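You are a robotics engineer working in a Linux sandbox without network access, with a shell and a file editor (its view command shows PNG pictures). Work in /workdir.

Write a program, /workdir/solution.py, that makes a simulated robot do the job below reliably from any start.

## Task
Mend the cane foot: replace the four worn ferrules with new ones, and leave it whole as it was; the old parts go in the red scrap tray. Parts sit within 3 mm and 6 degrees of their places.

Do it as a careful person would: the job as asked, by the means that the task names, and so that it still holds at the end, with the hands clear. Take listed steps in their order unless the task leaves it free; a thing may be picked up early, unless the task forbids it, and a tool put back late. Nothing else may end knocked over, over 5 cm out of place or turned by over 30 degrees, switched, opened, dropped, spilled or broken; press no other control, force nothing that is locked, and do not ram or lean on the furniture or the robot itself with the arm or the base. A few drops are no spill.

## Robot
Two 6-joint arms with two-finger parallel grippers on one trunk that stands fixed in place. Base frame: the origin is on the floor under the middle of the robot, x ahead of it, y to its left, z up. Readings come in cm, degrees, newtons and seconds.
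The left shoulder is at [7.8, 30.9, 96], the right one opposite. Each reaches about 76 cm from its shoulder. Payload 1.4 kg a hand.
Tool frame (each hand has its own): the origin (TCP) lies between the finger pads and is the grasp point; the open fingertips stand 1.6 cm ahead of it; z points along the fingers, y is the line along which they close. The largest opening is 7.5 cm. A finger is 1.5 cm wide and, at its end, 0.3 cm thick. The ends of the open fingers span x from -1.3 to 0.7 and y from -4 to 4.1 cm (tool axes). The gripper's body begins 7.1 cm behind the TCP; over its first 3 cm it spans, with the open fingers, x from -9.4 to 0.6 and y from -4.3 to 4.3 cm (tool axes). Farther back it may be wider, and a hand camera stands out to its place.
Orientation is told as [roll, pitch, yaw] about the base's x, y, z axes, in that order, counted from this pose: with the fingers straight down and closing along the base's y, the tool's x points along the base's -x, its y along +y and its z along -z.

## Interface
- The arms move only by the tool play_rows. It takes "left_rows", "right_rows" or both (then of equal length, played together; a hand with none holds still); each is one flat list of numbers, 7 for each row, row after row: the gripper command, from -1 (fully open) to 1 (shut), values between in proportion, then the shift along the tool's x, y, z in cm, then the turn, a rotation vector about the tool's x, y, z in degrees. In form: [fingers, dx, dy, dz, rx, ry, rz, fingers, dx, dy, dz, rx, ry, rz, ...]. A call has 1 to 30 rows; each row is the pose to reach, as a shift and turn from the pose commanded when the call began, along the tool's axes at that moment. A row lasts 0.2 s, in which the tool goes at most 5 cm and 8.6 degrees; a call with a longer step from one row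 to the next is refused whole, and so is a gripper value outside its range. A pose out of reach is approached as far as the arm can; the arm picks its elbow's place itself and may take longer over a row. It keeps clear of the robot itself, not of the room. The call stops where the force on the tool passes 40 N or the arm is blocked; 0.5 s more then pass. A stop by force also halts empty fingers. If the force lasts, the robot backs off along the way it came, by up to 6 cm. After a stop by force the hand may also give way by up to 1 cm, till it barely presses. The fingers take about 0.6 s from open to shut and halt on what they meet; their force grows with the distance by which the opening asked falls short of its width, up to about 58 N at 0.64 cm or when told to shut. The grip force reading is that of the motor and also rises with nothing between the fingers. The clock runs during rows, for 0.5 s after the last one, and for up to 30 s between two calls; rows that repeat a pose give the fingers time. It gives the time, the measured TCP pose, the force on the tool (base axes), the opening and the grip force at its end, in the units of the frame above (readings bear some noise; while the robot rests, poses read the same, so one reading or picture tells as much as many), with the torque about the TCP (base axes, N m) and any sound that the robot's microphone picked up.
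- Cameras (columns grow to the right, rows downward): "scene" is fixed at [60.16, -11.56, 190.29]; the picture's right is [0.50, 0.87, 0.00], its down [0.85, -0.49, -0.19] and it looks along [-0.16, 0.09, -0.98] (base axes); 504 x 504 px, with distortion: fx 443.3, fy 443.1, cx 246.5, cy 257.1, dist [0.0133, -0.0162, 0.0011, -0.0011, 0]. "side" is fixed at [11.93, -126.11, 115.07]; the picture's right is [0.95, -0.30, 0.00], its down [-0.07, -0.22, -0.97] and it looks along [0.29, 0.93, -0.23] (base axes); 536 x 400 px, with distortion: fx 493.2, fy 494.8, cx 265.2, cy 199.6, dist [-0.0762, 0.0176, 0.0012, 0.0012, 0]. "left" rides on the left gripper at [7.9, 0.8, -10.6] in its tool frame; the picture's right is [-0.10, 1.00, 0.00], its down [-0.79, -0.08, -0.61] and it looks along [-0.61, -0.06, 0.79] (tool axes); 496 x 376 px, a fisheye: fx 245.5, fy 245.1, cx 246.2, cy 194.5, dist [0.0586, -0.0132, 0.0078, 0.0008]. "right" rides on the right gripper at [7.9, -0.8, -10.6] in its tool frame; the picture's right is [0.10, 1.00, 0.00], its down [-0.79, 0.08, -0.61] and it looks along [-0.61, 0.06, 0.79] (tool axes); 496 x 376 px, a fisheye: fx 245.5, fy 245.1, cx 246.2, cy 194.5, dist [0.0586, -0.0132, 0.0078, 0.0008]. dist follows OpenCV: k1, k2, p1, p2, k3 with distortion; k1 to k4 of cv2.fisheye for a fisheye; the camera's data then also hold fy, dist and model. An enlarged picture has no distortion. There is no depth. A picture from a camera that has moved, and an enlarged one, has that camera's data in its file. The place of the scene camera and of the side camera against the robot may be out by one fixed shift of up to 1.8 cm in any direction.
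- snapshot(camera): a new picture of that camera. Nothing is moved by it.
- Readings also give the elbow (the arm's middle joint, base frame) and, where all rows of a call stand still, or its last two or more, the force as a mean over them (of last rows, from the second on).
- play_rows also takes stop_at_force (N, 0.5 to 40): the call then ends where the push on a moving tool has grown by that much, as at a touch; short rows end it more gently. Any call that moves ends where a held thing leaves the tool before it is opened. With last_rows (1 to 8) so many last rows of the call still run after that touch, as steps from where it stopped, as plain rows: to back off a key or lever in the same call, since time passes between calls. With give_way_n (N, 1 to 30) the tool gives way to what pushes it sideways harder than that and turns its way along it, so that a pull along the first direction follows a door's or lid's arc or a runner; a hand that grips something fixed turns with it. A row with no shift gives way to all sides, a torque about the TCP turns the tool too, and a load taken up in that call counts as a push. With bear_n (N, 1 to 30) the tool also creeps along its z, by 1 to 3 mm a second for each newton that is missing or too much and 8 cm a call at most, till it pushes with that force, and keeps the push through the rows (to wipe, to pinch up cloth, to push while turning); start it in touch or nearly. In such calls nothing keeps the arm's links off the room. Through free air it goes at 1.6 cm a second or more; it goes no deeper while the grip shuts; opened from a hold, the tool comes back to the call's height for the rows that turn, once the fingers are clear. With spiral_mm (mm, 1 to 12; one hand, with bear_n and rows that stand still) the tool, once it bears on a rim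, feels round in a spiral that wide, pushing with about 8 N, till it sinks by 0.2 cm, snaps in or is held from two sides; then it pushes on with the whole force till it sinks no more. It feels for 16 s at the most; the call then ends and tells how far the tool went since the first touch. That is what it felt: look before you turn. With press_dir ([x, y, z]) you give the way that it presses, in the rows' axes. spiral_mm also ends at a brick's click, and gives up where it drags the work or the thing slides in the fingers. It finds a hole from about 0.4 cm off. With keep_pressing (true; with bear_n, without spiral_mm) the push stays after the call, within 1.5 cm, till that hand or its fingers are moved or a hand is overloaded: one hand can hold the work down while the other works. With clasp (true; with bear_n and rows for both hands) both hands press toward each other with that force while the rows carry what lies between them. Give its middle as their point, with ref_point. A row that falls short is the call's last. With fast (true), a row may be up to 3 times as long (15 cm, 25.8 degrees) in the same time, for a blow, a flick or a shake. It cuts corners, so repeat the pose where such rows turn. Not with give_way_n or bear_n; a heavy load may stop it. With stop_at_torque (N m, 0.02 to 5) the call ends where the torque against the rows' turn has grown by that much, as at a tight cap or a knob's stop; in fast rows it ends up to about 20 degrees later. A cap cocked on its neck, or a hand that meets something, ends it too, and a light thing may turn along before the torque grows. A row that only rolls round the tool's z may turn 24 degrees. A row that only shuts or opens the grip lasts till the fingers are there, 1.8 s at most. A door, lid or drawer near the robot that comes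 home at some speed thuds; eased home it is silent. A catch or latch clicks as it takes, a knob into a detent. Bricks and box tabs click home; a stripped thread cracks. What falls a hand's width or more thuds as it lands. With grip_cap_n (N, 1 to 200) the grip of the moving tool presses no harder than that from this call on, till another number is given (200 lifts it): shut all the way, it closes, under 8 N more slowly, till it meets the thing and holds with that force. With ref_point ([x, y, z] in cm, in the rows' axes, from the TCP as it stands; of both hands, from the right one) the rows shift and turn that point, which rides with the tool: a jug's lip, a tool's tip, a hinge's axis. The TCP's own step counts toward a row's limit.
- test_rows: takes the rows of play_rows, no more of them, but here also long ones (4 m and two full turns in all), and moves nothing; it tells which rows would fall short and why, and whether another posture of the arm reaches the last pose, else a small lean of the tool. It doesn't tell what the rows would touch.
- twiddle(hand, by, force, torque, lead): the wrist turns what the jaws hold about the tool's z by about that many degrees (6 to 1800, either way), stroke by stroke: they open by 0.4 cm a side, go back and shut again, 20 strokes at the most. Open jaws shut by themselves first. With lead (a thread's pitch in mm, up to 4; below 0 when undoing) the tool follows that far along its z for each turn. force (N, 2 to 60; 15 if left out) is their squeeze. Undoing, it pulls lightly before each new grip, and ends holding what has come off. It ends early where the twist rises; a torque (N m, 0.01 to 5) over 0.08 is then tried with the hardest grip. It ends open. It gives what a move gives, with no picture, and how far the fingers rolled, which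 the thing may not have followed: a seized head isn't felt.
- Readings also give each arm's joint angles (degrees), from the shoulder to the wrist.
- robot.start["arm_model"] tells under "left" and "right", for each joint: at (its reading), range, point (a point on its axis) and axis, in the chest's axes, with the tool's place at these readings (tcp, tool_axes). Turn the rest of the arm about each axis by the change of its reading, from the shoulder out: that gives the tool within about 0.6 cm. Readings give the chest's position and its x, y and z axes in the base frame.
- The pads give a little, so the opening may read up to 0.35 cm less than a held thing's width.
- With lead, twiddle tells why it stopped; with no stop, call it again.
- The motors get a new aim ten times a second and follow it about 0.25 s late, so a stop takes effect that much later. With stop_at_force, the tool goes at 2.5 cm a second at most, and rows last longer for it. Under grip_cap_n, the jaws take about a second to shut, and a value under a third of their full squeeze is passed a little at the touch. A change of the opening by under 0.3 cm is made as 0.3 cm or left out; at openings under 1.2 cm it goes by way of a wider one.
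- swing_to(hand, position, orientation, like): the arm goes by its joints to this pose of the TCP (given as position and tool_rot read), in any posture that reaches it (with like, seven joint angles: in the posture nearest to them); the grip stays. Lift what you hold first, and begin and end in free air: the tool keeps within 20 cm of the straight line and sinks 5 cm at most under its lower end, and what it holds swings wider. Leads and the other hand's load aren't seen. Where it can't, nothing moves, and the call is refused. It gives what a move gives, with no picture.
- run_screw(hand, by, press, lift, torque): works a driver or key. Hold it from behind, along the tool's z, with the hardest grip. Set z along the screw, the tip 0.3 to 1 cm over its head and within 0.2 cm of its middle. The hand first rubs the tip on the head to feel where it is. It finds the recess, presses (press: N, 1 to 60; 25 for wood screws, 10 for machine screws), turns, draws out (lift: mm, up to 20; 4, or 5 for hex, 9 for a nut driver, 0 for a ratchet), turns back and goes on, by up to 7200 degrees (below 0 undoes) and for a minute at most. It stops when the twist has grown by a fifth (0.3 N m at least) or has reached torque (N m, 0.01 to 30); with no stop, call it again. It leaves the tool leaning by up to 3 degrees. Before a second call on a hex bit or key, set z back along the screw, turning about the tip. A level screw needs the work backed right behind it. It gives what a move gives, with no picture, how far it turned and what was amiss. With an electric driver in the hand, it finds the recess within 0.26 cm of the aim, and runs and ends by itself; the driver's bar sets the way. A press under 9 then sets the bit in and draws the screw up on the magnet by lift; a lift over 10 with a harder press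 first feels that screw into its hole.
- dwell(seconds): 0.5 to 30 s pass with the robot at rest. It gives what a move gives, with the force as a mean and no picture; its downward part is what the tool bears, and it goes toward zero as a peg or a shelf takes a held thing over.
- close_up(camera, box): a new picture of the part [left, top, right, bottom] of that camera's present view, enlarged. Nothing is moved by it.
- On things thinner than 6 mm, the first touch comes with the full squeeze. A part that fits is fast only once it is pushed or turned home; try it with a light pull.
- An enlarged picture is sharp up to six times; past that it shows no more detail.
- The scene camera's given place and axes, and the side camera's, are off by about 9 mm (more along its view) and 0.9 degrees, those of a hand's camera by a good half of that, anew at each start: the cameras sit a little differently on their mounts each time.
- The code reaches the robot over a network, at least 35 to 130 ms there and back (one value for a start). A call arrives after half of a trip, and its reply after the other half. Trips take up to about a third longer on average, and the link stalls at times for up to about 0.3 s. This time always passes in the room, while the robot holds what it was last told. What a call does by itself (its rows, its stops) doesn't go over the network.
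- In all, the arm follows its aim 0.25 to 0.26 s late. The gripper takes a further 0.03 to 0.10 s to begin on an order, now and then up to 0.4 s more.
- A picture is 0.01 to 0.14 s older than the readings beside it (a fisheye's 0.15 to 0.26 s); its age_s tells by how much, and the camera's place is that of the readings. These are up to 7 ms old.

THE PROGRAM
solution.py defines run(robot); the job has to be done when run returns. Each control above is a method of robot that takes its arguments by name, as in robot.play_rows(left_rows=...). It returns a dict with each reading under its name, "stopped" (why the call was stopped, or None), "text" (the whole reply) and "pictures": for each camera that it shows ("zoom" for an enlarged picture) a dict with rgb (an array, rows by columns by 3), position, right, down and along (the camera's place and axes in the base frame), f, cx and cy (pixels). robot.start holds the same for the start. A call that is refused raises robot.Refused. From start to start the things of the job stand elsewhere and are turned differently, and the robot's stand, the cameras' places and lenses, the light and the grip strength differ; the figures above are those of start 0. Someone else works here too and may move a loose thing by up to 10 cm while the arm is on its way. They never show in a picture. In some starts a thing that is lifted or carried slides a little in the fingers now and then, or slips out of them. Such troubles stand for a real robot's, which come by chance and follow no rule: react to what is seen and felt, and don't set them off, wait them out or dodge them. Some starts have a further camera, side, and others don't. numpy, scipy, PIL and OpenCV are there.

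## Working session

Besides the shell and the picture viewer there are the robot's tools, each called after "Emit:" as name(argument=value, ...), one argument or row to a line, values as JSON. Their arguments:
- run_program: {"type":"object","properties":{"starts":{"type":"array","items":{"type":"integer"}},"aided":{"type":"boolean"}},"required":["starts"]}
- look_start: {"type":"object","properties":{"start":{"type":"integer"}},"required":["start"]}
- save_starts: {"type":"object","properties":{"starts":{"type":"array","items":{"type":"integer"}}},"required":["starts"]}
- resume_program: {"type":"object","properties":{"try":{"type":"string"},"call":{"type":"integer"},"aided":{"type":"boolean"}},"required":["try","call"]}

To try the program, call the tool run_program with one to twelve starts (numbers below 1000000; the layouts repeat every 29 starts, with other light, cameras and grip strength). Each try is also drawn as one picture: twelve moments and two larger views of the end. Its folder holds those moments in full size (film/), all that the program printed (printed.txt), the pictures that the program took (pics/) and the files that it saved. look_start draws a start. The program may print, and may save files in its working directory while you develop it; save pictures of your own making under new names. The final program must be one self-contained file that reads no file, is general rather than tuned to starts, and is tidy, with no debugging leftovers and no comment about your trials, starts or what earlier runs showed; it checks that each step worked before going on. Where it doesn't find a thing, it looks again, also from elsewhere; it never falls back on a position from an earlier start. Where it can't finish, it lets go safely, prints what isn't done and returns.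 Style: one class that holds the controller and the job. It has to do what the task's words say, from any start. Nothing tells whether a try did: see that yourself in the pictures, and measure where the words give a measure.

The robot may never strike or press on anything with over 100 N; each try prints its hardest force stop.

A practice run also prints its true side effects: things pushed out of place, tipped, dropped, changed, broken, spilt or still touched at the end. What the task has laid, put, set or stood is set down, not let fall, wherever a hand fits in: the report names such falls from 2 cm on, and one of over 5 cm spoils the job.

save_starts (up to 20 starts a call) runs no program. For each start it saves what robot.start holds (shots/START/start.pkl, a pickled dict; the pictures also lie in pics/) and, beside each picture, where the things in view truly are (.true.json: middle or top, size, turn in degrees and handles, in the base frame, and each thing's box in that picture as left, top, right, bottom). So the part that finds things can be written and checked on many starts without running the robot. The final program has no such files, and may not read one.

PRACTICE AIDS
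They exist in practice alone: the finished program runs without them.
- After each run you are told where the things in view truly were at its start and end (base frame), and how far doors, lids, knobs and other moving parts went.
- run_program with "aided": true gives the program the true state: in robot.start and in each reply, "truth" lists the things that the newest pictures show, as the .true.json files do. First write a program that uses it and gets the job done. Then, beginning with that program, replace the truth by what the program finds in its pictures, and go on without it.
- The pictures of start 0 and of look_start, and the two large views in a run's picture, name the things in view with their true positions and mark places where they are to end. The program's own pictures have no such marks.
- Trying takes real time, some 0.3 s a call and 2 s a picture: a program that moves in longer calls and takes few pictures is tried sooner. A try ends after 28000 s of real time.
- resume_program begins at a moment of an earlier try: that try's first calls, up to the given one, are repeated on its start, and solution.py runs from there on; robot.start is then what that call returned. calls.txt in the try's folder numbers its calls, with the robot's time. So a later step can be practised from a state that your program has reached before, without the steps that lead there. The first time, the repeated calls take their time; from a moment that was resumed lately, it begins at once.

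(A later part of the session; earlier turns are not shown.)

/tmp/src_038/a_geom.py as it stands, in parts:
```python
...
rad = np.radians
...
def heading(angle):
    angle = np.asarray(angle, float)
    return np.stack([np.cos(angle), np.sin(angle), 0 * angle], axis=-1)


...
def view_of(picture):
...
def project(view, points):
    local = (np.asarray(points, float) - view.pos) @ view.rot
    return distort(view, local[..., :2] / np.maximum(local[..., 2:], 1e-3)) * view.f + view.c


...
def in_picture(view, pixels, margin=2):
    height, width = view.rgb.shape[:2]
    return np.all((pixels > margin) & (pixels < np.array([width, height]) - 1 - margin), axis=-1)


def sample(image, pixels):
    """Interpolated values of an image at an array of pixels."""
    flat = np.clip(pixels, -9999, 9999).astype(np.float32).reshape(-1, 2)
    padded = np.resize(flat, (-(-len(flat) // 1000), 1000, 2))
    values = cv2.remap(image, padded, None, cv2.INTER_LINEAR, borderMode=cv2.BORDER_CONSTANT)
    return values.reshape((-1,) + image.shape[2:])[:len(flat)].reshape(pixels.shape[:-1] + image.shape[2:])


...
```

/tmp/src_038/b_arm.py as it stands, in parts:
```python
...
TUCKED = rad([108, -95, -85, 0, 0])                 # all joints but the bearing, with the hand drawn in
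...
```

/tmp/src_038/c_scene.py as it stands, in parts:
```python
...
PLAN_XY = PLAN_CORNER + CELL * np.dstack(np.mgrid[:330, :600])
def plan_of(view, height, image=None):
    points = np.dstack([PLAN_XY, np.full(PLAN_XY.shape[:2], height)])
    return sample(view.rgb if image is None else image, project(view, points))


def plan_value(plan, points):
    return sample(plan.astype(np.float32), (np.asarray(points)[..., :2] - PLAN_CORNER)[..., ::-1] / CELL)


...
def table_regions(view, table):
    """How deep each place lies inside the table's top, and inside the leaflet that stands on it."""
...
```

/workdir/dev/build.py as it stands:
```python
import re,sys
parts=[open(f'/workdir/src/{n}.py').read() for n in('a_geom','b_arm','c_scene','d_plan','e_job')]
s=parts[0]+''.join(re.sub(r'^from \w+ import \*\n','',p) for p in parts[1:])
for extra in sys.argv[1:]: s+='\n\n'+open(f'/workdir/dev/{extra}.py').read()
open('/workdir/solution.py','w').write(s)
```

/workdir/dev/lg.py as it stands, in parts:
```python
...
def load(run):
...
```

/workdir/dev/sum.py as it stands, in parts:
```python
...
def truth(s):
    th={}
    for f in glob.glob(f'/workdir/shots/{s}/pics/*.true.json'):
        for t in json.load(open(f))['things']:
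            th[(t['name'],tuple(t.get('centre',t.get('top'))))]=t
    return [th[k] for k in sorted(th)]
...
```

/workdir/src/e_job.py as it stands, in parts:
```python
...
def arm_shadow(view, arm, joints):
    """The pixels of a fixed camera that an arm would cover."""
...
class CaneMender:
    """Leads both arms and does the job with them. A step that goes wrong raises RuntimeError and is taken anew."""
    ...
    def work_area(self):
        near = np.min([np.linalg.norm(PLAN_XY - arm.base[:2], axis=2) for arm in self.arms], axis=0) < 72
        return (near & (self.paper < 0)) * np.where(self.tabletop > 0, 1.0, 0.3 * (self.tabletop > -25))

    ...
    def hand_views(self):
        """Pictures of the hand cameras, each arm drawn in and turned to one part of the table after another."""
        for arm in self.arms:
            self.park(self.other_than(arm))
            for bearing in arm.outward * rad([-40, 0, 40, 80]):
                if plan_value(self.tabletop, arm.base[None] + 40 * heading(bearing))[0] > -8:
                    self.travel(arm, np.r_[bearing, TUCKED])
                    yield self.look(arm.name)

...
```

View /workdir/runs/038_start4014/film.png

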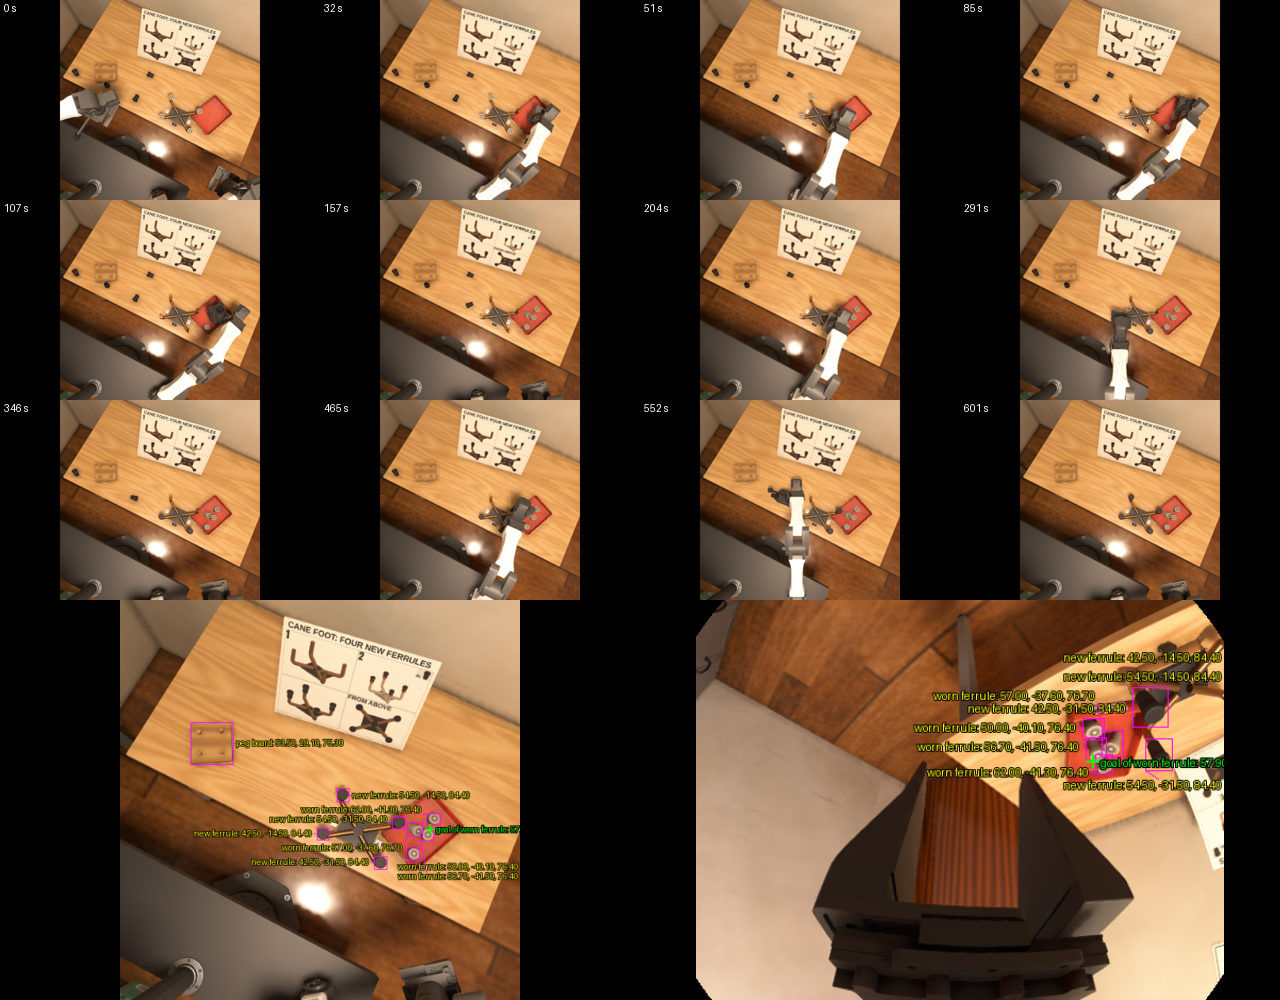

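```bash
cd /workdir && sed -n '/^survey #35/,/^   loose/p' runs/038_start4017/trace.txt | cut -c1-170; grep "^   loose" runs/038_start4017/trace.txt | cut -c1-330
```

```text
survey #35 t62
    36 t69 l at [ 20.81  44.89 102.87] t 19 az 45 miss [-0.48 -0.41  0.29] F [1.0, -1.8, 1.5] w 4.16
      tray#37 namespace(pos=array([68.76, -0.26, 73.85]), yaw=np.float64(0.800718317944348), share=0.9279112754158965)
      loose#38 0.95 at [29.15 39.98 75.02] d [ 0.15  0.31 -0.33] axis [-0.54 -0.83  0.15]
      loose#39 0.96 at [26.39 26.16 74.86] d [ 0.05 -0.17 -0.49] axis [-0.38  0.92  0.14]
      loose#40 0.94 at [36.53 22.86 74.85] d [ 0.2  -0.14 -0.5 ] axis [0.   0.99 0.13]
      loose#41 0.95 at [66.56  0.76 75.11] d [-0.78 -0.24 -0.24] axis [-0. -0.  1.]
      loose#41 0.96 at [63.67 -2.24 75.36] d [ 0.67 -0.24  0.02] axis [-0.01 -0.    1.  ]
      loose#42 0.35 at [71.69 37.89 75.42] d [0.03 0.56 0.07] axis [-0.88  0.45  0.15]
      loose#43 0.36 at [39.92 52.16 75.46] d [1.25 0.16 0.11] axis [ 0.91 -0.4   0.13]
      loose#44 0.37 at [61.13 42.62 75.52] d [-0.21  0.62  0.17] axis [ 0.93 -0.35  0.14]
      loose#45 0.49 at [74.49 36.67 75.33] d [-0.85  1.01 -0.02] axis [-0.81  0.58 -0.12]
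      loose#46 0.45 at [ 61.96 -16.15  75.3 ] d [-0.37  0.19 -0.04] axis [-0.9   0.41  0.15]
    47 t78 l at [ 25.04  41.05 102.2 ] t 17 az 30 miss [ 0.31  0.23 -0.38] F [-3.6, 0.3, -4.0] w 4.16
      tray#48 namespace(pos=array([68.82, -0.19, 73.85]), yaw=np.float64(0.7958503767777007), share=0.9281767955801105)
      loose#49 0.35 at [71.69 37.9  75.41] d [0.03 0.57 0.06] axis [-0.88  0.45  0.14]
      loose#50 0.36 at [39.91 52.16 75.46] d [1.25 0.16 0.11] axis [ 0.91 -0.4   0.12]
      loose#51 0.37 at [61.12 42.62 75.53] d [-0.22  0.62  0.18] axis [ 0.93 -0.35  0.14]
      loose#52 0.45 at [74.48 36.61 75.37] d [-0.85  0.94  0.03] axis [-0.83  0.54 -0.14]
      loose#53 0.45 at [ 62.04 -16.18  75.39] d [-0.29  0.16  0.04] axis [-0.9   0.41  0.14]
    54 t85 l at [ 21.09  45.33 102.61] t 18 az 45 miss [-0.2   0.03  0.03] F [1.0, -2.3, -3.9] w 4.16
      tray#55 namespace(pos=array([68.8 , -0.19, 73.85]), yaw=np.float64(0.7985566528643828), share=0.9226519337016574)
      loose#56 0.33 at [71.73 37.86 75.48] d [0.06 0.53 0.13] axis [ 0.93 -0.35  0.14]
      loose#57 0.36 at [39.92 52.16 75.46] d [1.25 0.16 0.11] axis [ 0.91 -0.4   0.13]
      loose#58 0.37 at [61.11 42.63 75.52] d [-0.23  0.63  0.17] axis [ 0.93 -0.35  0.14]
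      loose#59 0.48 at [74.49 36.67 75.34] d [-0.84  1.01 -0.01] axis [-0.81  0.58 -0.11]
      loose#60 0.45 at [ 61.9  -16.15  75.27] d [-0.44  0.19 -0.08] axis [-0.9   0.41  0.14]
      loose#60 0.51 at [ 61.41 -15.99  75.62] d [ 1.08 -0.99  0.27] axis [-0.71  0.35  0.61]
    61 t94 l at [ 22.18  16.08 102.38] t 17 az -40 miss [-0.39  0.01 -0.2 ] F [-1.0, 3.4, -3.7] w 4.16
      loose#63 0.38 at [42.56 17.77 76.07] d [1.23 0.77 0.72] axis [-0.83 -0.54  0.12]
      loose#63 0.48 at [43.9  10.41 75.83] d [0.24 1.41 0.48] axis [-0.07  0.98  0.16]
      loose#64 0.45 at [57.36 40.4  75.59] d [ 0.7  -1.27  0.24] axis [ 0.89 -0.43  0.15]
      loose#64 0.53 at [65.76 35.87 75.61] d [ 0.42 -0.47  0.27] axis [-0.49  0.81 -0.32]
      loose#64 0.49 at [64.1  42.   75.76] d [0.1  1.33 0.42] axis [-0.88  0.45  0.16]
      loose#65 0.36 at [37.91  4.62 75.15] d [-0.09 -0.38 -0.2 ] axis [ 0.75 -0.64  0.14]
      loose#66 0.48 at [32.87  9.8  75.9 ] d [0.87 0.13 0.56] axis [-0.73  0.62 -0.3 ]
      loose#66 0.36 at [35.93  7.5  75.38] d [0.59 0.5  0.04] axis [ 0.    0.01 -1.  ]
      loose#67 0.34 at [39.55  3.27 75.39] d [-0.45 -0.39  0.05] axis [-0.01 -0.01 -1.  ]
      loose#68 0.36 at [52.18 42.75 75.89] d [0.51 0.42 0.54] axis [ 0.89 -0.45  0.13]
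    69 t102 l at [ 28.19  30.13 102.62] t 19 az -0 miss [0.56 0.14 0.04] F [-0.1, -1.9, -2.9] w 4.16
      loose#71 0.38 at [44.51 16.24 75.92] d [1.51 0.58 0.57] axis [-0.82 -0.56  0.12]
      loose#72 0.32 at [46.83 48.97 75.92] d [0.83 0.3  0.57] axis [-0.56  0.82  0.11]
      loose#73 0.72 at [49.33  4.28 75.53] d [0.99 0.61 0.19] axis [-0.2   0.78  0.6 ]
      loose#74 0.45 at [38.11 49.82 75.78] d [ 1.78 -0.18  0.43] axis [-0.87  0.48  0.12]
      loose#75 0.45 at [67.94 35.74 75.38] d [0.28 0.07 0.03] axis [ 0.91 -0.39  0.13]
      loose#75 0.47 at [59.09 40.54 76.19] d [ 1.09 -0.46  0.84] axis [-0.95 -0.28  0.15]
      loose#76 0.35 at [49.56 47.99 75.44] d [-0.44  0.99  0.09] axis [-0.96 -0.24  0.13]
      loose#77 0.32 at [39.42 56.2  75.81] d [0.75 0.2  0.46] axis [0.47 0.87 0.14]
      loose#77 0.45 at [38.21 51.38 74.88] d [ 0.55 -1.95 -0.47] axis [-0.39 -0.75 -0.53]
    78 t111 l at [ 22.49  43.9  102.8 ] t 19 az 41 miss [-0.08 -0.01  0.22] F [3.1, 0.5, 3.5] w 4.16
      loose#80 0.93 at [12.77 62.69 74.45] d [ 0.1   0.69 -0.9 ] axis [-0.94 -0.3   0.18]
   loose [([26.4, 26.0, 75.3], 'new'), ([29.2, 39.8, 75.3], 'new'), ([36.5, 22.7, 75.3], 'new'), ([12.8, 62.0, 75.4], 'new'), ([63.5, -2.3, 75.9], 'worn'), ([66.3, 0.7, 7
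   loose [([26.4, 26.0, 75.3], 'new'), ([29.2, 39.8, 75.3], 'new'), ([36.5, 22.7, 75.3], 'new'), ([12.8, 62.0, 75.4], 'new'), ([63.5, -2.3, 75.9], 'worn'), ([66.3, 0.7, 75.9], 'worn')] tray [68.76 -0.26 73.85] board [ 74.33 -17.33  73.85]
   loose [([26.4, 26.0, 75.3], 'new'), ([29.2, 39.8, 75.3], 'new'), ([36.5, 22.7, 75.3], 'new'), ([12.8, 62.0, 75.4], 'new'), ([63.5, -2.3, 75.9], 'worn'), ([66.3, 0.7, 75.9], 'worn'), ([37.7, 16.0, 75.9], 'worn'), ([31.2, 27.5, 75.9], 'worn')] tray [68.91 -0.15 73.85] board [ 74.33 -17.33  73.85]
   loose [([26.4, 26.0, 75.3], 'new'), ([29.2, 39.8, 75.3], 'new'), ([36.5, 22.7, 75.3], 'new'), ([12.8, 62.1, 75.4], 'new'), ([66.3, 0.7, 75.9], 'worn'), ([63.5, -2.3, 75.9], 'worn'), ([68.6, -5.2, 75.9], 'worn'), ([31.2, 27.5, 75.9], 'worn')] tray [68.85 -0.1  73.85] board [ 74.33 -17.33  73.85]
   loose [([26.4, 26.0, 75.3], 'new'), ([29.2, 39.8, 75.3], 'new'), ([36.5, 22.7, 75.3], 'new'), ([12.8, 62.1, 75.4], 'new'), ([63.5, -2.3, 75.9], 'worn'), ([66.3, 0.7, 75.9], 'worn'), ([68.6, -5.3, 75.9], 'worn'), ([71.2, -0.1, 75.9], 'worn')] tray [69.02 -0.16 73.85] board [ 74.33 -17.33  73.85]
   loose [([63.3, -2.4, 75.9], 'worn'), ([66.3, 0.7, 75.9], 'worn'), ([68.6, -5.3, 75.9], 'worn'), ([71.2, -0.1, 75.9], 'worn')] tray [68.76 -0.26 73.85] board [ 74.67 -17.    73.85]
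```

```bash
cd /workdir && cat dev/t1.py | head -30; cat > dev/t20.py <<'E'
import sys
sys.path.insert(0,'/workdir/dev')
from lg import *
np.set_printoptions(suppress=True,precision=1,linewidth=200)
V,F,P=load('038_start4017')
d=pickle.load(open('/workdir/shots/15/start.pkl','rb'))
job=CaneMender(Record(start=d)); job.table=73.85
arm=job.arms[0];arm.opening=4.2
ims=[];wanted=None
for n in (37,48,55):
    v=V[n]
    reg=table_regions(v,job.table)
    job.tabletop,job.paper=reg if wanted is None else np.maximum(reg,(job.tabletop,job.paper))
    if wanted is None: wanted=job.work_area()
    wanted=wanted*np.where(plan_of(v,job.table,v.hidden)>.5,5,.2)
    pixels = project(v, np.dstack([PLAN_XY, np.full(PLAN_XY.shape[:2], job.table)])[::6, ::6])
    print([round(float(np.sum(sample(arm_shadow(v,arm,np.r_[rad(b),TUCKED]),pixels)*wanted[::6,::6]))) for b in (30,45,15,0,-20,-40,65,80)])
    pl=plan_of(v,job.table).copy()
    for m,c in ((job.tabletop>0,(0,255,0)),(job.paper>0,(0,0,255)),(plan_of(v,job.table,v.hidden)>.5,(255,0,255))):
        cv2.drawContours(pl,cv2.findContours(m.astype(np.uint8),cv2.RETR_LIST,cv2.CHAIN_APPROX_NONE)[0],-1,c,1)
    ims.append(pl)
cv2.imwrite('dev/m1.png',np.vstack(ims)[...,::-1])
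E
python dev/t20.py
```

```text
import sys,pickle
sys.path.insert(0,'src');sys.path.insert(0,'dev')
from e_job import *
from sum import truth
np.set_printoptions(suppress=True,precision=2,linewidth=200)
def make(n):
    d=pickle.load(open(f'shots/{n}/start.pkl','rb'));T=truth(n)
    class R: start=d
    j=CaneMender(R)
    W=[t for t in T if t['name']=='worn ferrule'];legs=np.array([t['centre'] for t in W],float)
    j.table=74.;j.cane=Record(pos=legs.mean(0)*[1,1,0]+74*UP,rot=turn(rad(W[0]['yaw']+90)*UP))
    j.fitter,j.helper=sorted(j.arms,key=lambda a:np.linalg.norm(a.base-j.cane.pos))
    j.legs=[Record(pos=p,seat=p,state='worn') for p in legs]
    j.legs.sort(key=lambda leg: np.linalg.norm(leg.pos - j.fitter.base))
    t=[t for t in T if t['name']=='red scrap tray'][0];j.tray=Record(pos=np.r_[t['top'][:2],74.],yaw=rad(t['yaw']+90))
    B=[t for t in T if t['name']=='peg board'];j.board=Record(pos=np.r_[B[0]['centre'][:2] if B else (60.5,33),74.],yaw=rad(B[0]['yaw']) if B else 0.,score=1)
    j.tabletop,j.paper=table_regions(j.views['scene'],74.)
    j.loose=[Record(pos=np.array(t['centre'],float),axis=ferrule_axis(1.,rad(t['tilt'])),worn=False) for t in T if t['name']=='new ferrule']
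    return j
if __name__=='__main__':
  for n in map(int,sys.argv[1:]):
    j=make(n)
    print(n,'links',j.fitter.links,j.fitter.shoulder,j.fitter.wrist)
    hold=j.leg_grasp(j.legs[0])[2];print('hold',hold.pos,hold.axis)
    floor = np.c_[tuple(grid(np.linspace(-7.5, 7.5, 11), np.linspace(-5, 5, 7), [0.4]))]
    spots=j.tray.pos + floor @ turn(j.tray.yaw * UP).T
    spot, way, tilt = grid(np.arange(len(spots)), rad(np.arange(-180, 180, 10)), rad(np.arange(0, 76, 5)))
    rot = tool_rotation(way, tilt)
    for arm in j.arms:
      for drop in (0,.7,1.4,2.5,4):
[2, 0, 12, 20, 30, 21, 0, 0]
[9, 0, 12, 14, 12, 4, 0, 0]
[2, 0, 2, 3, 2, 1, 0, 0]
```

View /workdir/dev/m1.png

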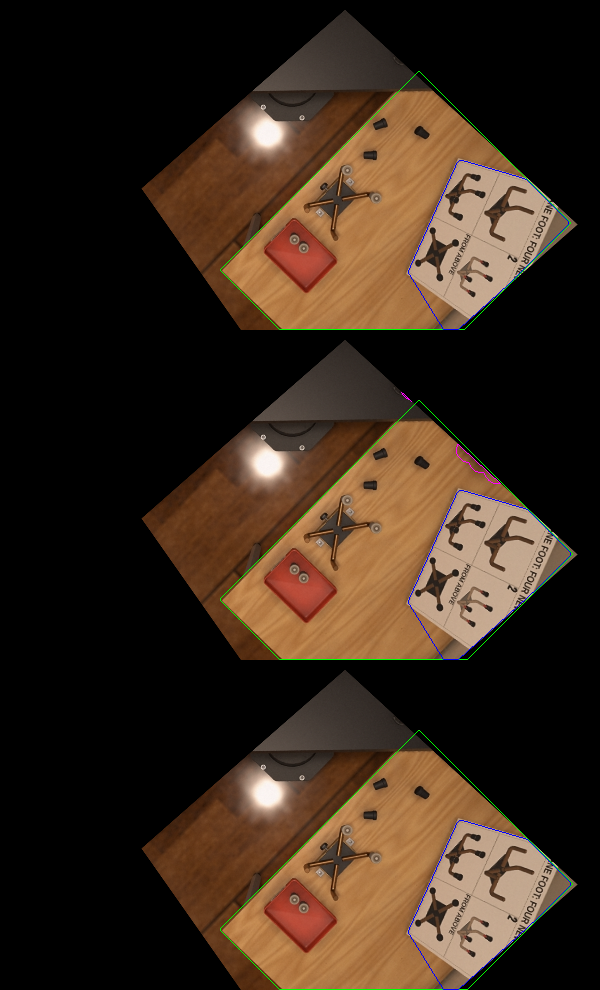

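```bash
cd /workdir && cat dev/sum.py | head -30; cat > dev/t21.py <<'E'
import sys,os,json
sys.path.insert(0,'/workdir/dev')
from lg import *
from sum import truth
np.set_printoptions(suppress=True,precision=1,linewidth=200)
N=0;L={}
for s in sorted(os.listdir('shots'),key=lambda s:int(s) if s.isdigit() else -1):
    if not s.isdigit(): continue
    d=pickle.load(open(f'shots/{s}/start.pkl','rb'));v=view_of(d['pictures']['scene']);T=truth(int(s)%29);N+=1
    out=[]
    for t in T:
        if t['name'] in('new ferrule','worn ferrule','peg board','red scrap tray'):
            p=np.array(t.get('centre',t.get('top')),float)
            if not in_picture(v,project(v,p),8): out.append((t['name'],p))
    if out:
        top,paper=table_regions(v,74.)
        base=np.array([7.8,30.9,0])
        print(s,int(s)%29,[(n,p[:2].tolist(),round(float(plan_value(top,p[None])[0]))) for n,p in out],plan_value(top,base+40*heading(rad([-40,0,40,80]))))
print(N)
E
python dev/t21.py
```

```text
import json,pickle,glob,numpy as np,sys
def truth(s):
    th={}
    for f in glob.glob(f'/workdir/shots/{s}/pics/*.true.json'):
        for t in json.load(open(f))['things']:
            th[(t['name'],tuple(t.get('centre',t.get('top'))))]=t
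    return [th[k] for k in sorted(th)]
if __name__=='__main__':
  for s in range(int(sys.argv[1]),int(sys.argv[2])):
    d=pickle.load(open(f'shots/{s}/start.pkl','rb'))
    T=truth(s)
    w=[t for t in T if t['name']=='worn ferrule']
    print(s,'side' in d['pictures'],'cane',np.mean([t['centre'] for t in w],0).round(1),len(w),w[0]['yaw'],'tray',[(t['top'],t['yaw']) for t in T if t['name']=='red scrap tray'],'peg',[t['centre'][:2] for t in T if t['name']=='peg board'])
    print('     ',[(*t['centre'],t['tilt']) for t in T if t['name']=='new ferrule'], [t['name'] for t in T if t['name'] not in('new ferrule','worn ferrule','red scrap tray','scrap tray','peg board')])
160
```

View /workdir/runs/038_start4017/film.png

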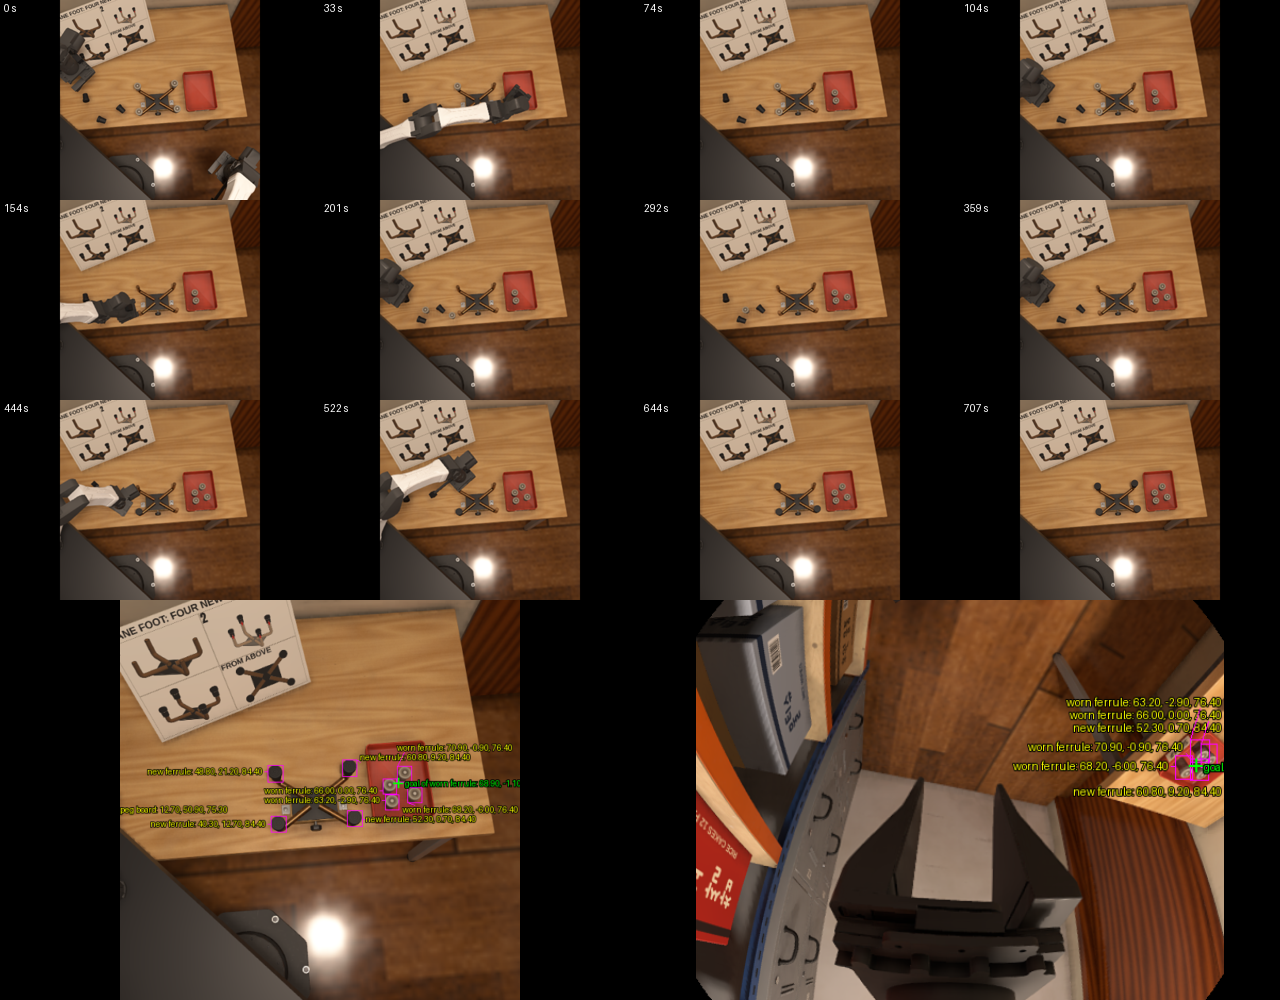

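```bash
cd /workdir && cat > dev/t22.py <<'E'
import sys,os,json
sys.path.insert(0,'/workdir/dev')
from lg import *
from sum import truth
np.set_printoptions(suppress=True,precision=1,linewidth=200)
for s in sorted(os.listdir('shots'),key=lambda s:int(s) if s.isdigit() else -1):
    if not s.isdigit() or int(s)%29 not in (4,15): continue
    d=pickle.load(open(f'shots/{s}/start.pkl','rb'));v=view_of(d['pictures']['scene']);T=truth(int(s)%29)
    print(s,int(s)%29,v.pos,v.f,v.rgb.shape,[project(v,np.array(t['centre'],float)).round().tolist() for t in T if t['name']=='new ferrule'])
V,F,P=load('038_start4017');v=V[37];print(v.pos,v.f,v.rgb.shape,project(v,np.array([13,64.7,75.4])))
E
python dev/t22.py
```

```text
4 4 [ 32.6 -12.6 185.5] [529.4 529.1] (504, 504, 3) [[164.0, 167.0], [214.0, 212.0], [226.0, 152.0], [240.0, 277.0]]
15 15 [ 41.  -15.3 183.7] [553.2 552.9] (504, 504, 3) [[60.0, 71.0], [142.0, 222.0], [148.0, 159.0], [193.0, 229.0]]
33 4 [ 55.5  41.5 188.6] [460.9 460.7] (504, 504, 3) [[404.0, 247.0], [338.0, 263.0], [392.0, 307.0], [270.0, 249.0]]
44 15 [  8.5 -12.6 218.7] [569.7 569.5] (504, 504, 3) [[54.0, 224.0], [190.0, 287.0], [163.0, 244.0], [227.0, 269.0]]
1001 15 [ 73.8  20.5 220.9] [575.2 575. ] (504, 504, 3) [[432.0, 172.0], [284.0, 206.0], [335.0, 222.0], [267.0, 242.0]]
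1019 4 [ 12.1  19.9 190.3] [467.7 467.5] (504, 504, 3) [[93.0, 366.0], [137.0, 306.0], [68.0, 308.0], [199.0, 270.0]]
1030 15 [ 44.7 -19.  219.5] [670.8 670.5] (504, 504, 3) [[109.0, 75.0], [163.0, 229.0], [177.0, 172.0], [208.0, 244.0]]
1048 4 [ 28.9 -10.9 185.8] [512.  511.8] (504, 504, 3) [[157.0, 180.0], [210.0, 220.0], [216.0, 161.0], [240.0, 281.0]]
1059 15 [ 32.9   2.7 189.5] [493.5 493.3] (504, 504, 3) [[52.0, 120.0], [176.0, 236.0], [161.0, 179.0], [222.0, 229.0]]
1077 4 [ 40.   -6.1 187.7] [538.4 538.2] (504, 504, 3) [[174.0, 133.0], [217.0, 187.0], [240.0, 126.0], [231.0, 257.0]]
1088 15 [ 16.4   6.8 188.3] [404.5 404.4] (504, 504, 3) [[56.0, 307.0], [201.0, 324.0], [163.0, 293.0], [229.0, 298.0]]
1106 4 [ 25.6  -9.2 186.5] [502.3 502.1] (504, 504, 3) [[149.0, 193.0], [205.0, 228.0], [206.0, 169.0], [241.0, 286.0]]
1117 15 [ 32.4  -2.4 188.3] [510.2 510. ] (504, 504, 3) [[51.0, 139.0], [169.0, 260.0], [157.0, 202.0], [217.0, 255.0]]
1146 15 [ 21.8   1.7 188.3] [415.2 415.1] (504, 504, 3) [[54.0, 242.0], [190.0, 291.0], [160.0, 252.0], [223.0, 272.0]]
1175 15 [ 73.5  38.3 220. ] [538.6 538.4] (504, 504, 3) [[434.0, 241.0], [288.0, 218.0], [327.0, 250.0], [260.0, 242.0]]
1204 15 [ 30.1  14.  191. ] [403.6 403.5] (504, 504, 3) [[57.0, 317.0], [203.0, 322.0], [162.0, 294.0], [228.0, 294.0]]
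2005 4 [  7.4  29.5 189.1] [456.  455.9] (504, 504, 3) [[138.0, 409.0], [161.0, 338.0], [95.0, 362.0], [209.0, 285.0]]
2016 15 [  4.8  12.  185.9] [414.6 414.4] (504, 504, 3) [[58.0, 354.0], [214.0, 337.0], [169.0, 315.0], [236.0, 305.0]]
2034 4 [ 43.1  25.6 192.1] [544.3 544.1] (504, 504, 3) [[295.0, 112.0], [280.0, 188.0], [349.0, 158.0], [231.0, 250.0]]
2045 15 [ 26.8  -0.  188.5] [437.  436.8] (504, 504, 3) [[53.0, 188.0], [182.0, 264.0], [159.0, 218.0], [220.0, 250.0]]
2063 4 [ 36.1  -7.7 187.1] [527.4 527.2] (504, 504, 3) [[170.0, 148.0], [217.0, 197.0], [234.0, 137.0], [237.0, 265.0]]
2074 15 [  7.8  -5.3 220.6] [551.8 551.6] (504, 504, 3) [[56.0, 257.0], [196.0, 302.0], [164.0, 264.0], [230.0, 281.0]]
[ 29.7  -7.3 187.3] [588.5 588.2] (504, 504, 3) [-82.3 225.5]
```

```bash
cd /workdir && python - <<'E'
s=open('src/e_job.py').read()
a='''                if plan_value(self.tabletop, arm.base[None] + 40 * heading(bearing))[0] > -8:
'''
assert a in s
s=s.replace(a,'''                over_table = plan_value(self.tabletop, arm.base[None] + 40 * heading(bearing))[0] > -8
                if over_table or abs(bearing) < rad(45):                    # farther aside there may be furniture
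''')
open('src/e_job.py','w').write(s)
E
ls runs/038_start4012; for r in 4012 4030; do echo == $r; sed -n '/^pull_off/,/^fetch/p' runs/038_start$r/trace.txt | sed '/^fetch/q' | grep -vE "fit#|loose#" | cut -c1-170; done
```

```text
calls.txt
film
film.png
log.pkl
pics
printed.txt
solution.py
trace.txt
== 4012
pull_off #16 t27 [ 55.42 -26.12  84.67] [0.1  0.   1.21]
      HEARD 17 None ['heard: pop']
    17 t30 r at [ 59.73 -25.95  96.5 ] t 44 az 7 miss [-0.09 -0.05  1.05] F [-0.8, 0.6, 2.0] w 3.07 touch
    18 t32 r at [ 55.08 -26.36  97.57] t 29 az 8 miss [-0.07 -0.08  1.07] F [-10.1, -0.5, -2.9] w 3.07 touch
scrap #18 t32
    19 t34 r at [ 50.67 -34.29  82.77] t 23 az 6 miss [-0.42  0.1  -1.12] F [6.8, 0.5, -1.1] w 3.07
      tray moved False
    21 t36 r at [ 51.74 -34.4   79.31] t 26 az 6 miss [ 0.65 -0.01  1.62] F [-0.2, 2.2, 2.2] w 3.07 touch
    23 t39 r at [ 51.9  -34.52  85.47] t 27 az 6 miss [ 0.09 -0.06  0.24] F [-1.0, 1.8, -3.4] w 4.15
seize #23 t39 [ 43.42 -26.2   84.67]
    24 t42 r at [ 43.17 -26.26  91.65] t 13 az 8 miss [ 0.12 -0.01  0.76] F [3.0, -0.8, 2.5] w 7.45
    26 t44 r at [ 43.14 -26.05  89.01] t 18 az 7 miss [ 0.14 -0.03  0.04] F [2.7, 1.6, 1.4] w 4.76
    27 t46 r at [ 43.18 -25.98  86.7 ] t 19 az 7 miss [0.18 0.04 0.73] F [-0.2, 0.3, 2.8] w 4.76 touch
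pull_off #28 t48 [ 43.42 -26.2   84.67] [-0.11  0.    1.27]
      HEARD 29 None ['heard: pop']
    29 t50 r at [ 46.82 -25.79  91.82] t 30 az 7 miss [ 0.   -0.02  0.61] F [0.5, -0.1, 2.4] w 3.07 touch
    30 t52 r at [ 43.23 -26.05  93.19] t 20 az 8 miss [-0.01  0.06  0.53] F [-7.5, -1.1, -2.0] w 3.07 touch
scrap #30 t52
    31 t55 r at [ 56.26 -34.63  84.84] t 19 az 23 miss [ 0.11 -0.02  0.87] F [-10.5, 2.5, -1.6] w 3.07
      tray moved False
    33 t57 r at [ 56.11 -34.62  78.54] t 18 az 23 miss [-0.04 -0.01  0.77] F [-4.2, 1.4, 4.5] w 3.07 touch
    35 t60 r at [ 55.99 -34.56  83.68] t 18 az 23 miss [-0.09  0.04 -0.43] F [0.7, 0.1, -3.8] w 4.15
seize #35 t60 [55.31 -9.12 84.67]
    36 t63 r at [54.57 -9.22 89.5 ] t 25 az 23 miss [-0.45  0.02 -1.3 ] F [2.8, 0.6, -0.3] w 7.45
    38 t66 r at [54.76 -8.25 89.72] t 33 az 22 miss [ 0.13 -0.05 -0.1 ] F [6.1, 3.2, 1.6] w 4.76
    39 t68 r at [54.87 -8.09 88.01] t 34 az 22 miss [0.24 0.11 1.19] F [1.4, 0.6, 3.0] w 4.76 touch
pull_off #40 t69 [55.31 -9.12 84.67] [0.24 0.   1.15]
      HEARD 41 None ['heard: pop']
    41 t72 r at [ 59.78  -6.1  100.02] t 55 az 22 miss [ 0.14 -0.03  1.67] F [0.2, 1.3, 2.4] w 2.93 touch
    42 t74 r at [ 54.84  -8.18 101.19] t 36 az 23 miss [-0.07 -0.    1.17] F [-8.5, -4.2, -4.5] w 2.93 touch
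scrap #42 t74
    43 t78 r at [ 62.43 -33.63  85.68] t 36 az 19 miss [ 0.37 -0.2   1.78] F [0.3, 0.2, 2.7] w 2.93
      tray moved False
    45 t80 r at [ 62.78 -33.34  79.69] t 37 az 20 miss [0.72 0.09 1.99] F [-1.2, -0.3, 6.7] w 2.93 touch
    47 t83 r at [ 62.41 -33.19  83.89] t 36 az 20 miss [ 0.07  0.05 -0.27] F [0.6, 1.5, -3.2] w 4.23
seize #47 t83 [43.31 -9.2  84.67]
    48 t87 r at [43.05 -9.2  91.2 ] t 12 az 30 miss [0.06 0.18 0.31] F [-0.4, -0.8, 3.2] w 7.51
    50 t90 r at [42.49 -8.13 88.83] t 18 az 30 miss [-0.03 -0.15 -0.32] F [-1.8, -0.1, 0.5] w 4.81
    51 t92 r at [42.65 -8.   89.28] t 18 az 30 miss [ 0.13 -0.02  0.13] F [0.0, 1.5, 2.5] w 4.81
    52 t94 r at [42.57 -7.89 86.59] t 19 az 30 miss [0.05 0.09 0.44] F [0.7, 0.4, 3.5] w 4.81 touch
pull_off #53 t95 [43.31 -9.2  84.67] [-0.11  0.    1.27]
      HEARD 54 None ['heard: pop']
    54 t98 r at [45.5  -6.22 92.09] t 29 az 30 miss [-0.09 -0.13  0.08] F [-1.6, -1.6, 1.1] w 3.07 touch
    55 t100 r at [42.44 -7.95 92.77] t 19 az 30 miss [-0.14 -0.05  0.2 ] F [-8.1, -5.0, -3.3] w 3.07 touch
scrap #55 t100
    56 t104 r at [ 52.79 -29.47  84.16] t 44 az 45 miss [-0.    0.09  0.31] F [-0.8, 0.2, 3.6] w 3.07
      tray moved False
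    58 t106 r at [ 53.33 -29.28  78.99] t 45 az 45 miss [0.54 0.28 1.34] F [-0.9, 0.7, 7.2] w 3.07 touch
    60 t109 r at [ 52.89 -29.28  83.88] t 44 az 45 miss [-0.1   0.01 -0.14] F [0.4, 0.6, -4.9] w 4.18
survey #60 t109
    61 t113 r at [ 21.34 -45.33 102.92] t 19 az -45 miss [ 0.02 -0.02  0.36] F [3.8, -2.1, 2.9] w 4.18
      tray#62 namespace(pos=array([ 58.25, -31.83,  74.27]), yaw=np.float64(0.17564954220239185), share=0.8188539741219963)
   loose [([56.1, 28.4, 75.7], 'new'), ([60.3, 46.7, 75.8], 'new'), ([41.8, 27.1, 75.7], 'new'), ([55.5, 12.5, 75.8], 'new'), ([63.4, -32.5, 76.3], 'worn'), ([57.6, -33.4
fetch #67 t113 [55.53 12.51 75.78] [ 43.42 -26.2   84.67]
== 4030
pull_off #16 t27 [ 50.5  -56.72  84.52] [0.17 0.   1.18]
      HEARD 17 None ['heard: pop']
    17 t30 r at [ 53.62 -60.27  96.73] t 45 az -30 miss [-0.15  0.17  0.77] F [1.2, -0.4, 2.4] w 2.98 touch
    18 t31 r at [ 49.67 -57.94  97.66] t 29 az -30 miss [-0.17  0.03  0.93] F [-10.0, 7.7, -5.0] w 2.98 touch
scrap #18 t31
    19 t34 r at [ 45.15 -67.43  84.92] t 29 az -25 miss [-0.02 -0.11  1.2 ] F [1.4, -0.6, 2.6] w 2.98
      tray moved False
    21 t36 r at [ 45.29 -67.4   79.33] t 29 az -25 miss [ 0.12 -0.08  1.81] F [-3.4, 3.2, 8.2] w 2.98 touch
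    23 t39 r at [ 45.11 -67.18  82.96] t 28 az -24 miss [-0.07  0.14 -0.74] F [-0.7, 1.1, -3.1] w 4.19
seize #23 t39 [ 38.5  -56.82  84.52]
    24 t41 r at [ 38.11 -56.54  90.62] t 11 az -38 miss [-0.1   0.05 -0.12] F [7.1, -6.3, 0.0] w 7.48
    26 t44 r at [ 37.41 -57.31  89.04] t 15 az -37 miss [-0.04  0.   -0.09] F [-1.8, 3.4, 1.1] w 4.79
    27 t46 r at [ 37.47 -57.45  86.62] t 16 az -37 miss [ 0.02 -0.14  0.49] F [0.4, -0.4, 1.9] w 4.79 touch
pull_off #28 t47 [ 38.5  -56.82  84.52] [-0.11  0.    1.27]
      HEARD 29 None ['heard: pop']
    29 t49 r at [ 39.38 -59.76  91.82] t 25 az -38 miss [-0.22 -0.1   0.27] F [-0.8, 0.4, 2.3] w 3.09 touch
    30 t51 r at [ 37.42 -57.59  92.97] t 16 az -38 miss [0.07 0.06 0.38] F [-6.3, 4.5, -2.2] w 3.09 touch
scrap #30 t51
    31 t54 r at [ 43.   -72.35  84.45] t 27 az -27 miss [ 0.07 -0.16  0.61] F [-7.1, 10.7, -1.0] w 3.09
      tray moved False
    33 t56 r at [ 42.62 -71.89  79.1 ] t 26 az -27 miss [-0.31  0.3   1.46] F [-3.7, 3.4, 7.7] w 3.09 touch
    35 t58 r at [ 42.89 -72.12  83.45] t 26 az -27 miss [ 0.08 -0.01 -0.29] F [0.3, 0.4, -3.5] w 4.19
seize #35 t58 [ 50.36 -39.72  84.52]
    36 t62 r at [ 50.09 -39.37  90.75] t 12 az -15 miss [0.08 0.25 0.01] F [-0.8, -0.5, 2.8] w 7.48
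    38 t65 r at [ 49.7  -39.88  89.1 ] t 15 az -15 miss [-0.12 -0.18  0.3 ] F [-0.6, 0.2, 2.0] w 4.79
    39 t68 r at [ 49.74 -39.86  88.72] t 15 az -15 miss [-0.08 -0.16 -0.08] F [-2.7, 1.5, 1.5] w 4.79
    40 t70 r at [ 49.91 -39.74  85.96] t 15 az -15 miss [ 0.09 -0.04  0.16] F [-0.9, -1.4, 2.7] w 4.79 touch
pull_off #41 t71 [ 50.36 -39.72  84.52] [-0.11  0.    1.27]
      HEARD 42 None ['heard: pop']
    42 t74 r at [ 52.73 -40.46  91.29] t 25 az -15 miss [-0.07 -0.   -0.16] F [1.5, -0.2, 2.7] w 3.08 touch
    43 t75 r at [ 49.97 -39.79  91.97] t 15 az -15 miss [0.07 0.05 0.03] F [-9.6, 0.7, -1.8] w 3.08 touch
scrap #43 t75
    44 t80 r at [ 50.76 -67.23  83.87] t 35 az -20 miss [0.01 0.02 0.07] F [-0.1, 1.2, 2.8] w 3.08
      tray moved False
    46 t82 r at [ 51.16 -67.57  79.03] t 37 az -20 miss [ 0.41 -0.32  1.43] F [-0.1, -0.2, 6.7] w 3.08 touch
    48 t85 r at [ 51.41 -67.64  85.15] t 37 az -20 miss [ 0.2  -0.06 -0.06] F [-0.8, 1.5, -2.5] w 4.19
survey #48 t85
    49 t88 r at [ 21.28 -45.09 102.71] t 19 az -45 miss [-0.03  0.23  0.15] F [3.2, -1.0, 3.6] w 4.19
      tray#50 namespace(pos=array([ 49.57, -69.7 ,  74.12]), yaw=np.float64(3.1293763442987967), share=0.9092526690391459)
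   loose [([58.7, 18.3, 75.6], 'new'), ([51.0, -7.8, 75.6], 'new'), ([37.4, -17.8, 75.6], 'new'), ([49.1, -22.5, 75.6], 'new'), ([53.3, -66.6, 76.1], 'worn'), ([44.7, -71
seize #56 t88 [ 38.36 -39.82  84.52]
    57 t96 r at [ 37.88 -39.66  90.27] t 12 az -15 miss [-0.13  0.06 -0.47] F [0.4, -1.4, 3.0] w 7.48
    59 t98 r at [ 38.03 -39.86  88.77] t 15 az -15 miss [ 0.08 -0.14  0.04] F [0.5, 1.2, 2.4] w 4.79
    60 t100 r at [ 37.85 -39.69  85.47] t 14 az -15 miss [-0.1   0.03 -0.26] F [-1.9, 0.4, 2.8] w 4.79 touch
pull_off #61 t102 [ 38.36 -39.82  84.52] [-0.11  0.    1.27]
      HEARD 62 None ['heard: pop']
    62 t104 r at [ 40.34 -40.64  88.65] t 21 az -15 miss [-0.16  0.06 -0.21] F [-2.4, -0.1, 1.0] w 3.04 touch
    63 t105 r at [ 37.8  -39.88  91.62] t 14 az -15 miss [ 0.02 -0.    0.16] F [-0.1, -1.4, -3.5] w 3.04 touch
scrap #63 t105
    64 t111 r at [ 49.19 -70.25  84.06] t 38 az -21 miss [-0.11 -0.01  0.3 ] F [0.3, 1.2, 3.1] w 3.04
      tray moved False
    66 t112 r at [ 49.61 -70.67  78.73] t 39 az -22 miss [ 0.31 -0.43  1.17] F [-2.0, 1.0, 5.4] w 3.04 touch
    68 t116 r at [ 49.68 -70.83  84.48] t 39 az -22 miss [ 0.02 -0.02 -0.5 ] F [-0.6, -0.2, -2.4] w 4.24
survey #68 t116
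    69 t119 r at [ 21.29 -45.25 102.88] t 19 az -44 miss [-0.02  0.07  0.32] F [3.9, -2.4, 3.1] w 4.24
      tray#70 namespace(pos=array([ 50.57, -69.26,  74.12]), yaw=np.float64(3.143742829215926), share=0.8670212765957447)
   loose [([58.7, 18.3, 75.6], 'new'), ([51.0, -7.8, 75.6], 'new'), ([49.1, -22.5, 75.6], 'new'), ([37.4, -17.8, 75.6], 'new'), ([54.0, -66.0, 76.1], 'worn'), ([45.4, -70
fetch #75 t119 [ 49.1  -22.47  75.6 ] [ 38.36 -39.82  84.52]
```

```bash
cd /workdir && python dev/build.py && python - <<'E'
import ast,re,collections
src=open('solution.py').read();t=ast.parse(src)
names=collections.Counter(re.findall(r'\w+',src))
defs=[n.name for n in ast.walk(t) if isinstance(n,(ast.FunctionDef,ast.ClassDef))]
for n in t.body:
    if isinstance(n,ast.Assign): defs+=[x.id for tg in n.targets for x in ast.walk(tg) if isinstance(x,ast.Name)]
    if isinstance(n,(ast.Import,ast.ImportFrom)): defs+=[a.asname or a.name for a in n.names]
print('unused',[d for d in defs if names[d]<2])
# unused locals / arguments
for f in ast.walk(t):
    if isinstance(f,ast.FunctionDef):
        st={x.id for x in ast.walk(f) if isinstance(x,ast.Name) and isinstance(x.ctx,ast.Store)}|{a.arg for a in f.args.args}
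        ld={x.id for x in ast.walk(f) if isinstance(x,ast.Name) and isinstance(x.ctx,ast.Load)}
        if st-ld-{'_','self'}: print(f.name,st-ld-{'_','self'})
attrs=collections.Counter((x.attr,type(x.ctx).__name__) for x in ast.walk(t) if isinstance(x,ast.Attribute))
print('attrs never read',[a for a,c in attrs if c=='Store' and (a,'Load') not in attrs])
print('classes',[n.name for n in t.body if isinstance(n,ast.ClassDef)], 'lines',src.count('\n'),'max',max(map(len,src.split('\n'))))
E
grep -nE "open\(|pickle|truth|print\(|import " solution.py; grep -niE "trial|earlier|start [0-9]|layout|debug|todo" solution.py; grep -n "#" solution.py | grep -v -- "-----" | cut -c1-140; timeout 500 python dev/mock.py 0 | cut -c1-300
```

```text
unused ['__init__']
attrs never read []
classes ['CaneMender'] lines 1703 max 120
6:from contextlib import contextmanager, suppress
7:from itertools import chain
8:from types import SimpleNamespace as Record
10:import cv2
11:import numpy as np
12:from scipy.linalg import block_diag
13:from scipy.spatial.transform import Rotation
1681:            print("Trouble:", mishap)
1697:            print(f"Not done: {4 - fitted} new ferrules are not fitted, {4 - scrapped} worn ones are not in the tray.")
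1699:            print("Done: four new ferrules are fitted, and the worn ones are in the scrap tray.")
20:# The parts. A solid is a list of convex pieces, each a list of (radius, place along the axis).
22:ROD = ([(0.8, -3.6), (0.8, 0.0)],)      # the straight end of a leg, from its top down
298:# Joint vectors: bearing, upper arm's rise, elbow, wrist pitch, wrist yaw, wrist roll.
301:TUCKED = rad([108, -95, -85, 0, 0])                 # all joints but the bearing, with the hand drawn in
302:FRICTION = rad([0.35, 0.8, 0.85, 1.1, 0.6, 0.6])    # how far a moving joint trails its command, to begin with
303:STIFFNESS = np.array([80.0, 80, 80, 10, 10, 10])    # N m per radian
394:CELL = 1 / 3                                # of the plan, a picture of the work area from straight above
593:FOOT_HEIGHT = 12.4                          # from the table to a seated ferrule's top
594:ROD_TOP = 0.8                               # from a seated ferrule's middle to the top of the leg in it
596:FIRM_GRIP, LIGHT_GRIP = 200, 3              # N; off its leg, a ferrule gives in a firm grip and no longer fits
597:RELAY = 3.0                                 # what laying a ferrule down and taking it anew adds to a plan's cost
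598:HOVER = 5.0                                 # how far above a grasp the hand stops to look
599:PINCH = np.array([-0.2, 0.0, 0.7])          # where the pads meet a ferrule, in the tool frame
600:LENS = np.array([7.9, 0.0, -10.6])          # roughly where a hand's camera is, in the tool frame
601:LYING = rad(82)                             # between the vertical and the axis of a ferrule that lies flat
602:HEAD, NECK, WAIST = 1.4, 1.05, -0.4         # places along a ferrule's axis at which it is taken
604:# Balls (x, y, z, radius) that cover the hand, in the tool frame. A finger's y counts from its pad.
611:PALM, CAMERA = -12, -11                     # the last two of these, counted from the end of all the arm's balls
651:    hard = np.minimum(hard, distance_to(room.plate, palm) - 9.3)        # as far as the robot keeps it from itself
680:    for miss in room.missed:                # what has gone wrong once is next tried another way
759:    risk = 12 * np.exp(-np.maximum(gap, -5) / 0.8) * np.repeat([1, 3, 1], counts)     # the middle stretch is swift
760:    if arm.hold:                            # what slips out should stay on the table
773:# A finger's outline (x, distance out from the pad, z): along the curved edge, over the tip, up the back.
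877:        self.told = ""                      # the whole reply to the last move, with what was heard
881:        self.scene_shift = np.zeros(3)      # how far the scene camera is from its given place
882:        self.table = self.chest[2] - 22     # a usual working height, until the cane foot is measured
885:        self.legs, self.loose = [], []      # loose: the ferrules on the table or in the tray
886:        self.missed = []                    # where a hand has worked in vain, and how it was turned
896:        arm.tray_failures = 0               # how often the arm has found no way into the tray
1077:            for arm in sorted(self.arms, key=lambda arm: arm.joints[1]):    # an outstretched arm draws in first
1089:                if over_table or abs(bearing) < rad(45):                    # farther aside there may be furniture
1131:            leg.seat = leg.pos              # where the hand camera sees the middle of a seated ferrule
1168:        for worn in (False, True):          # of more finds than there are ferrules, the least credible are left out
1200:                zoom.hidden[:] = 0          # only a whole outline tells a ferrule from a corner of the robot
1232:        plate = block(self.chest + [3, 0, -12], [11.3, 41.5, 2.2])        # on which the arms stand
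1277:            if self.reading[arm.name + "_force"][2] > 8:    # fingertips that are pressed to the table can't slide
1415:        # A ferrule that can't be laid flat is let go tilted, and sinks onto its side.
1453:                cover_ferrule(view, seen)   # that is a neighbour: paint it out
1523:        leg.state = "loose"                 # should the ferrule get away from here on, it may end on the leg
1620:        elif worn:                          # those nearest to the tray first, since they stand in the way to itTraceback (most recent call last):
  File "/workdir/dev/mock.py", line 156, in <module>
    print(n,'fitted',sum(f.fast and not f.worn for f in r.f),'scrap',sum(f.worn and (np.abs((f.pos-r.tray)@Rt)[:2]<TRAY_HALF-1.5).all() for f in r.f),'t %.0f'%r.t,'wall %.0f'%(time.time()-t0),'relays',txt.count('lay_down'),'gap',r.mingap,r.notes[:9],[l[9:] for l in txt.split('\n') if l.startswith('Trouble')][:4],txt.strip().split('\n')[-2] if 'Traceback' not in txt else txt[-600:],flush=True)
                                                                                                                                                                                                                                                                                                                          ~~~~~~~~~~~~~~~~~~~~~~~^^^^
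IndexError: list index out of range
```

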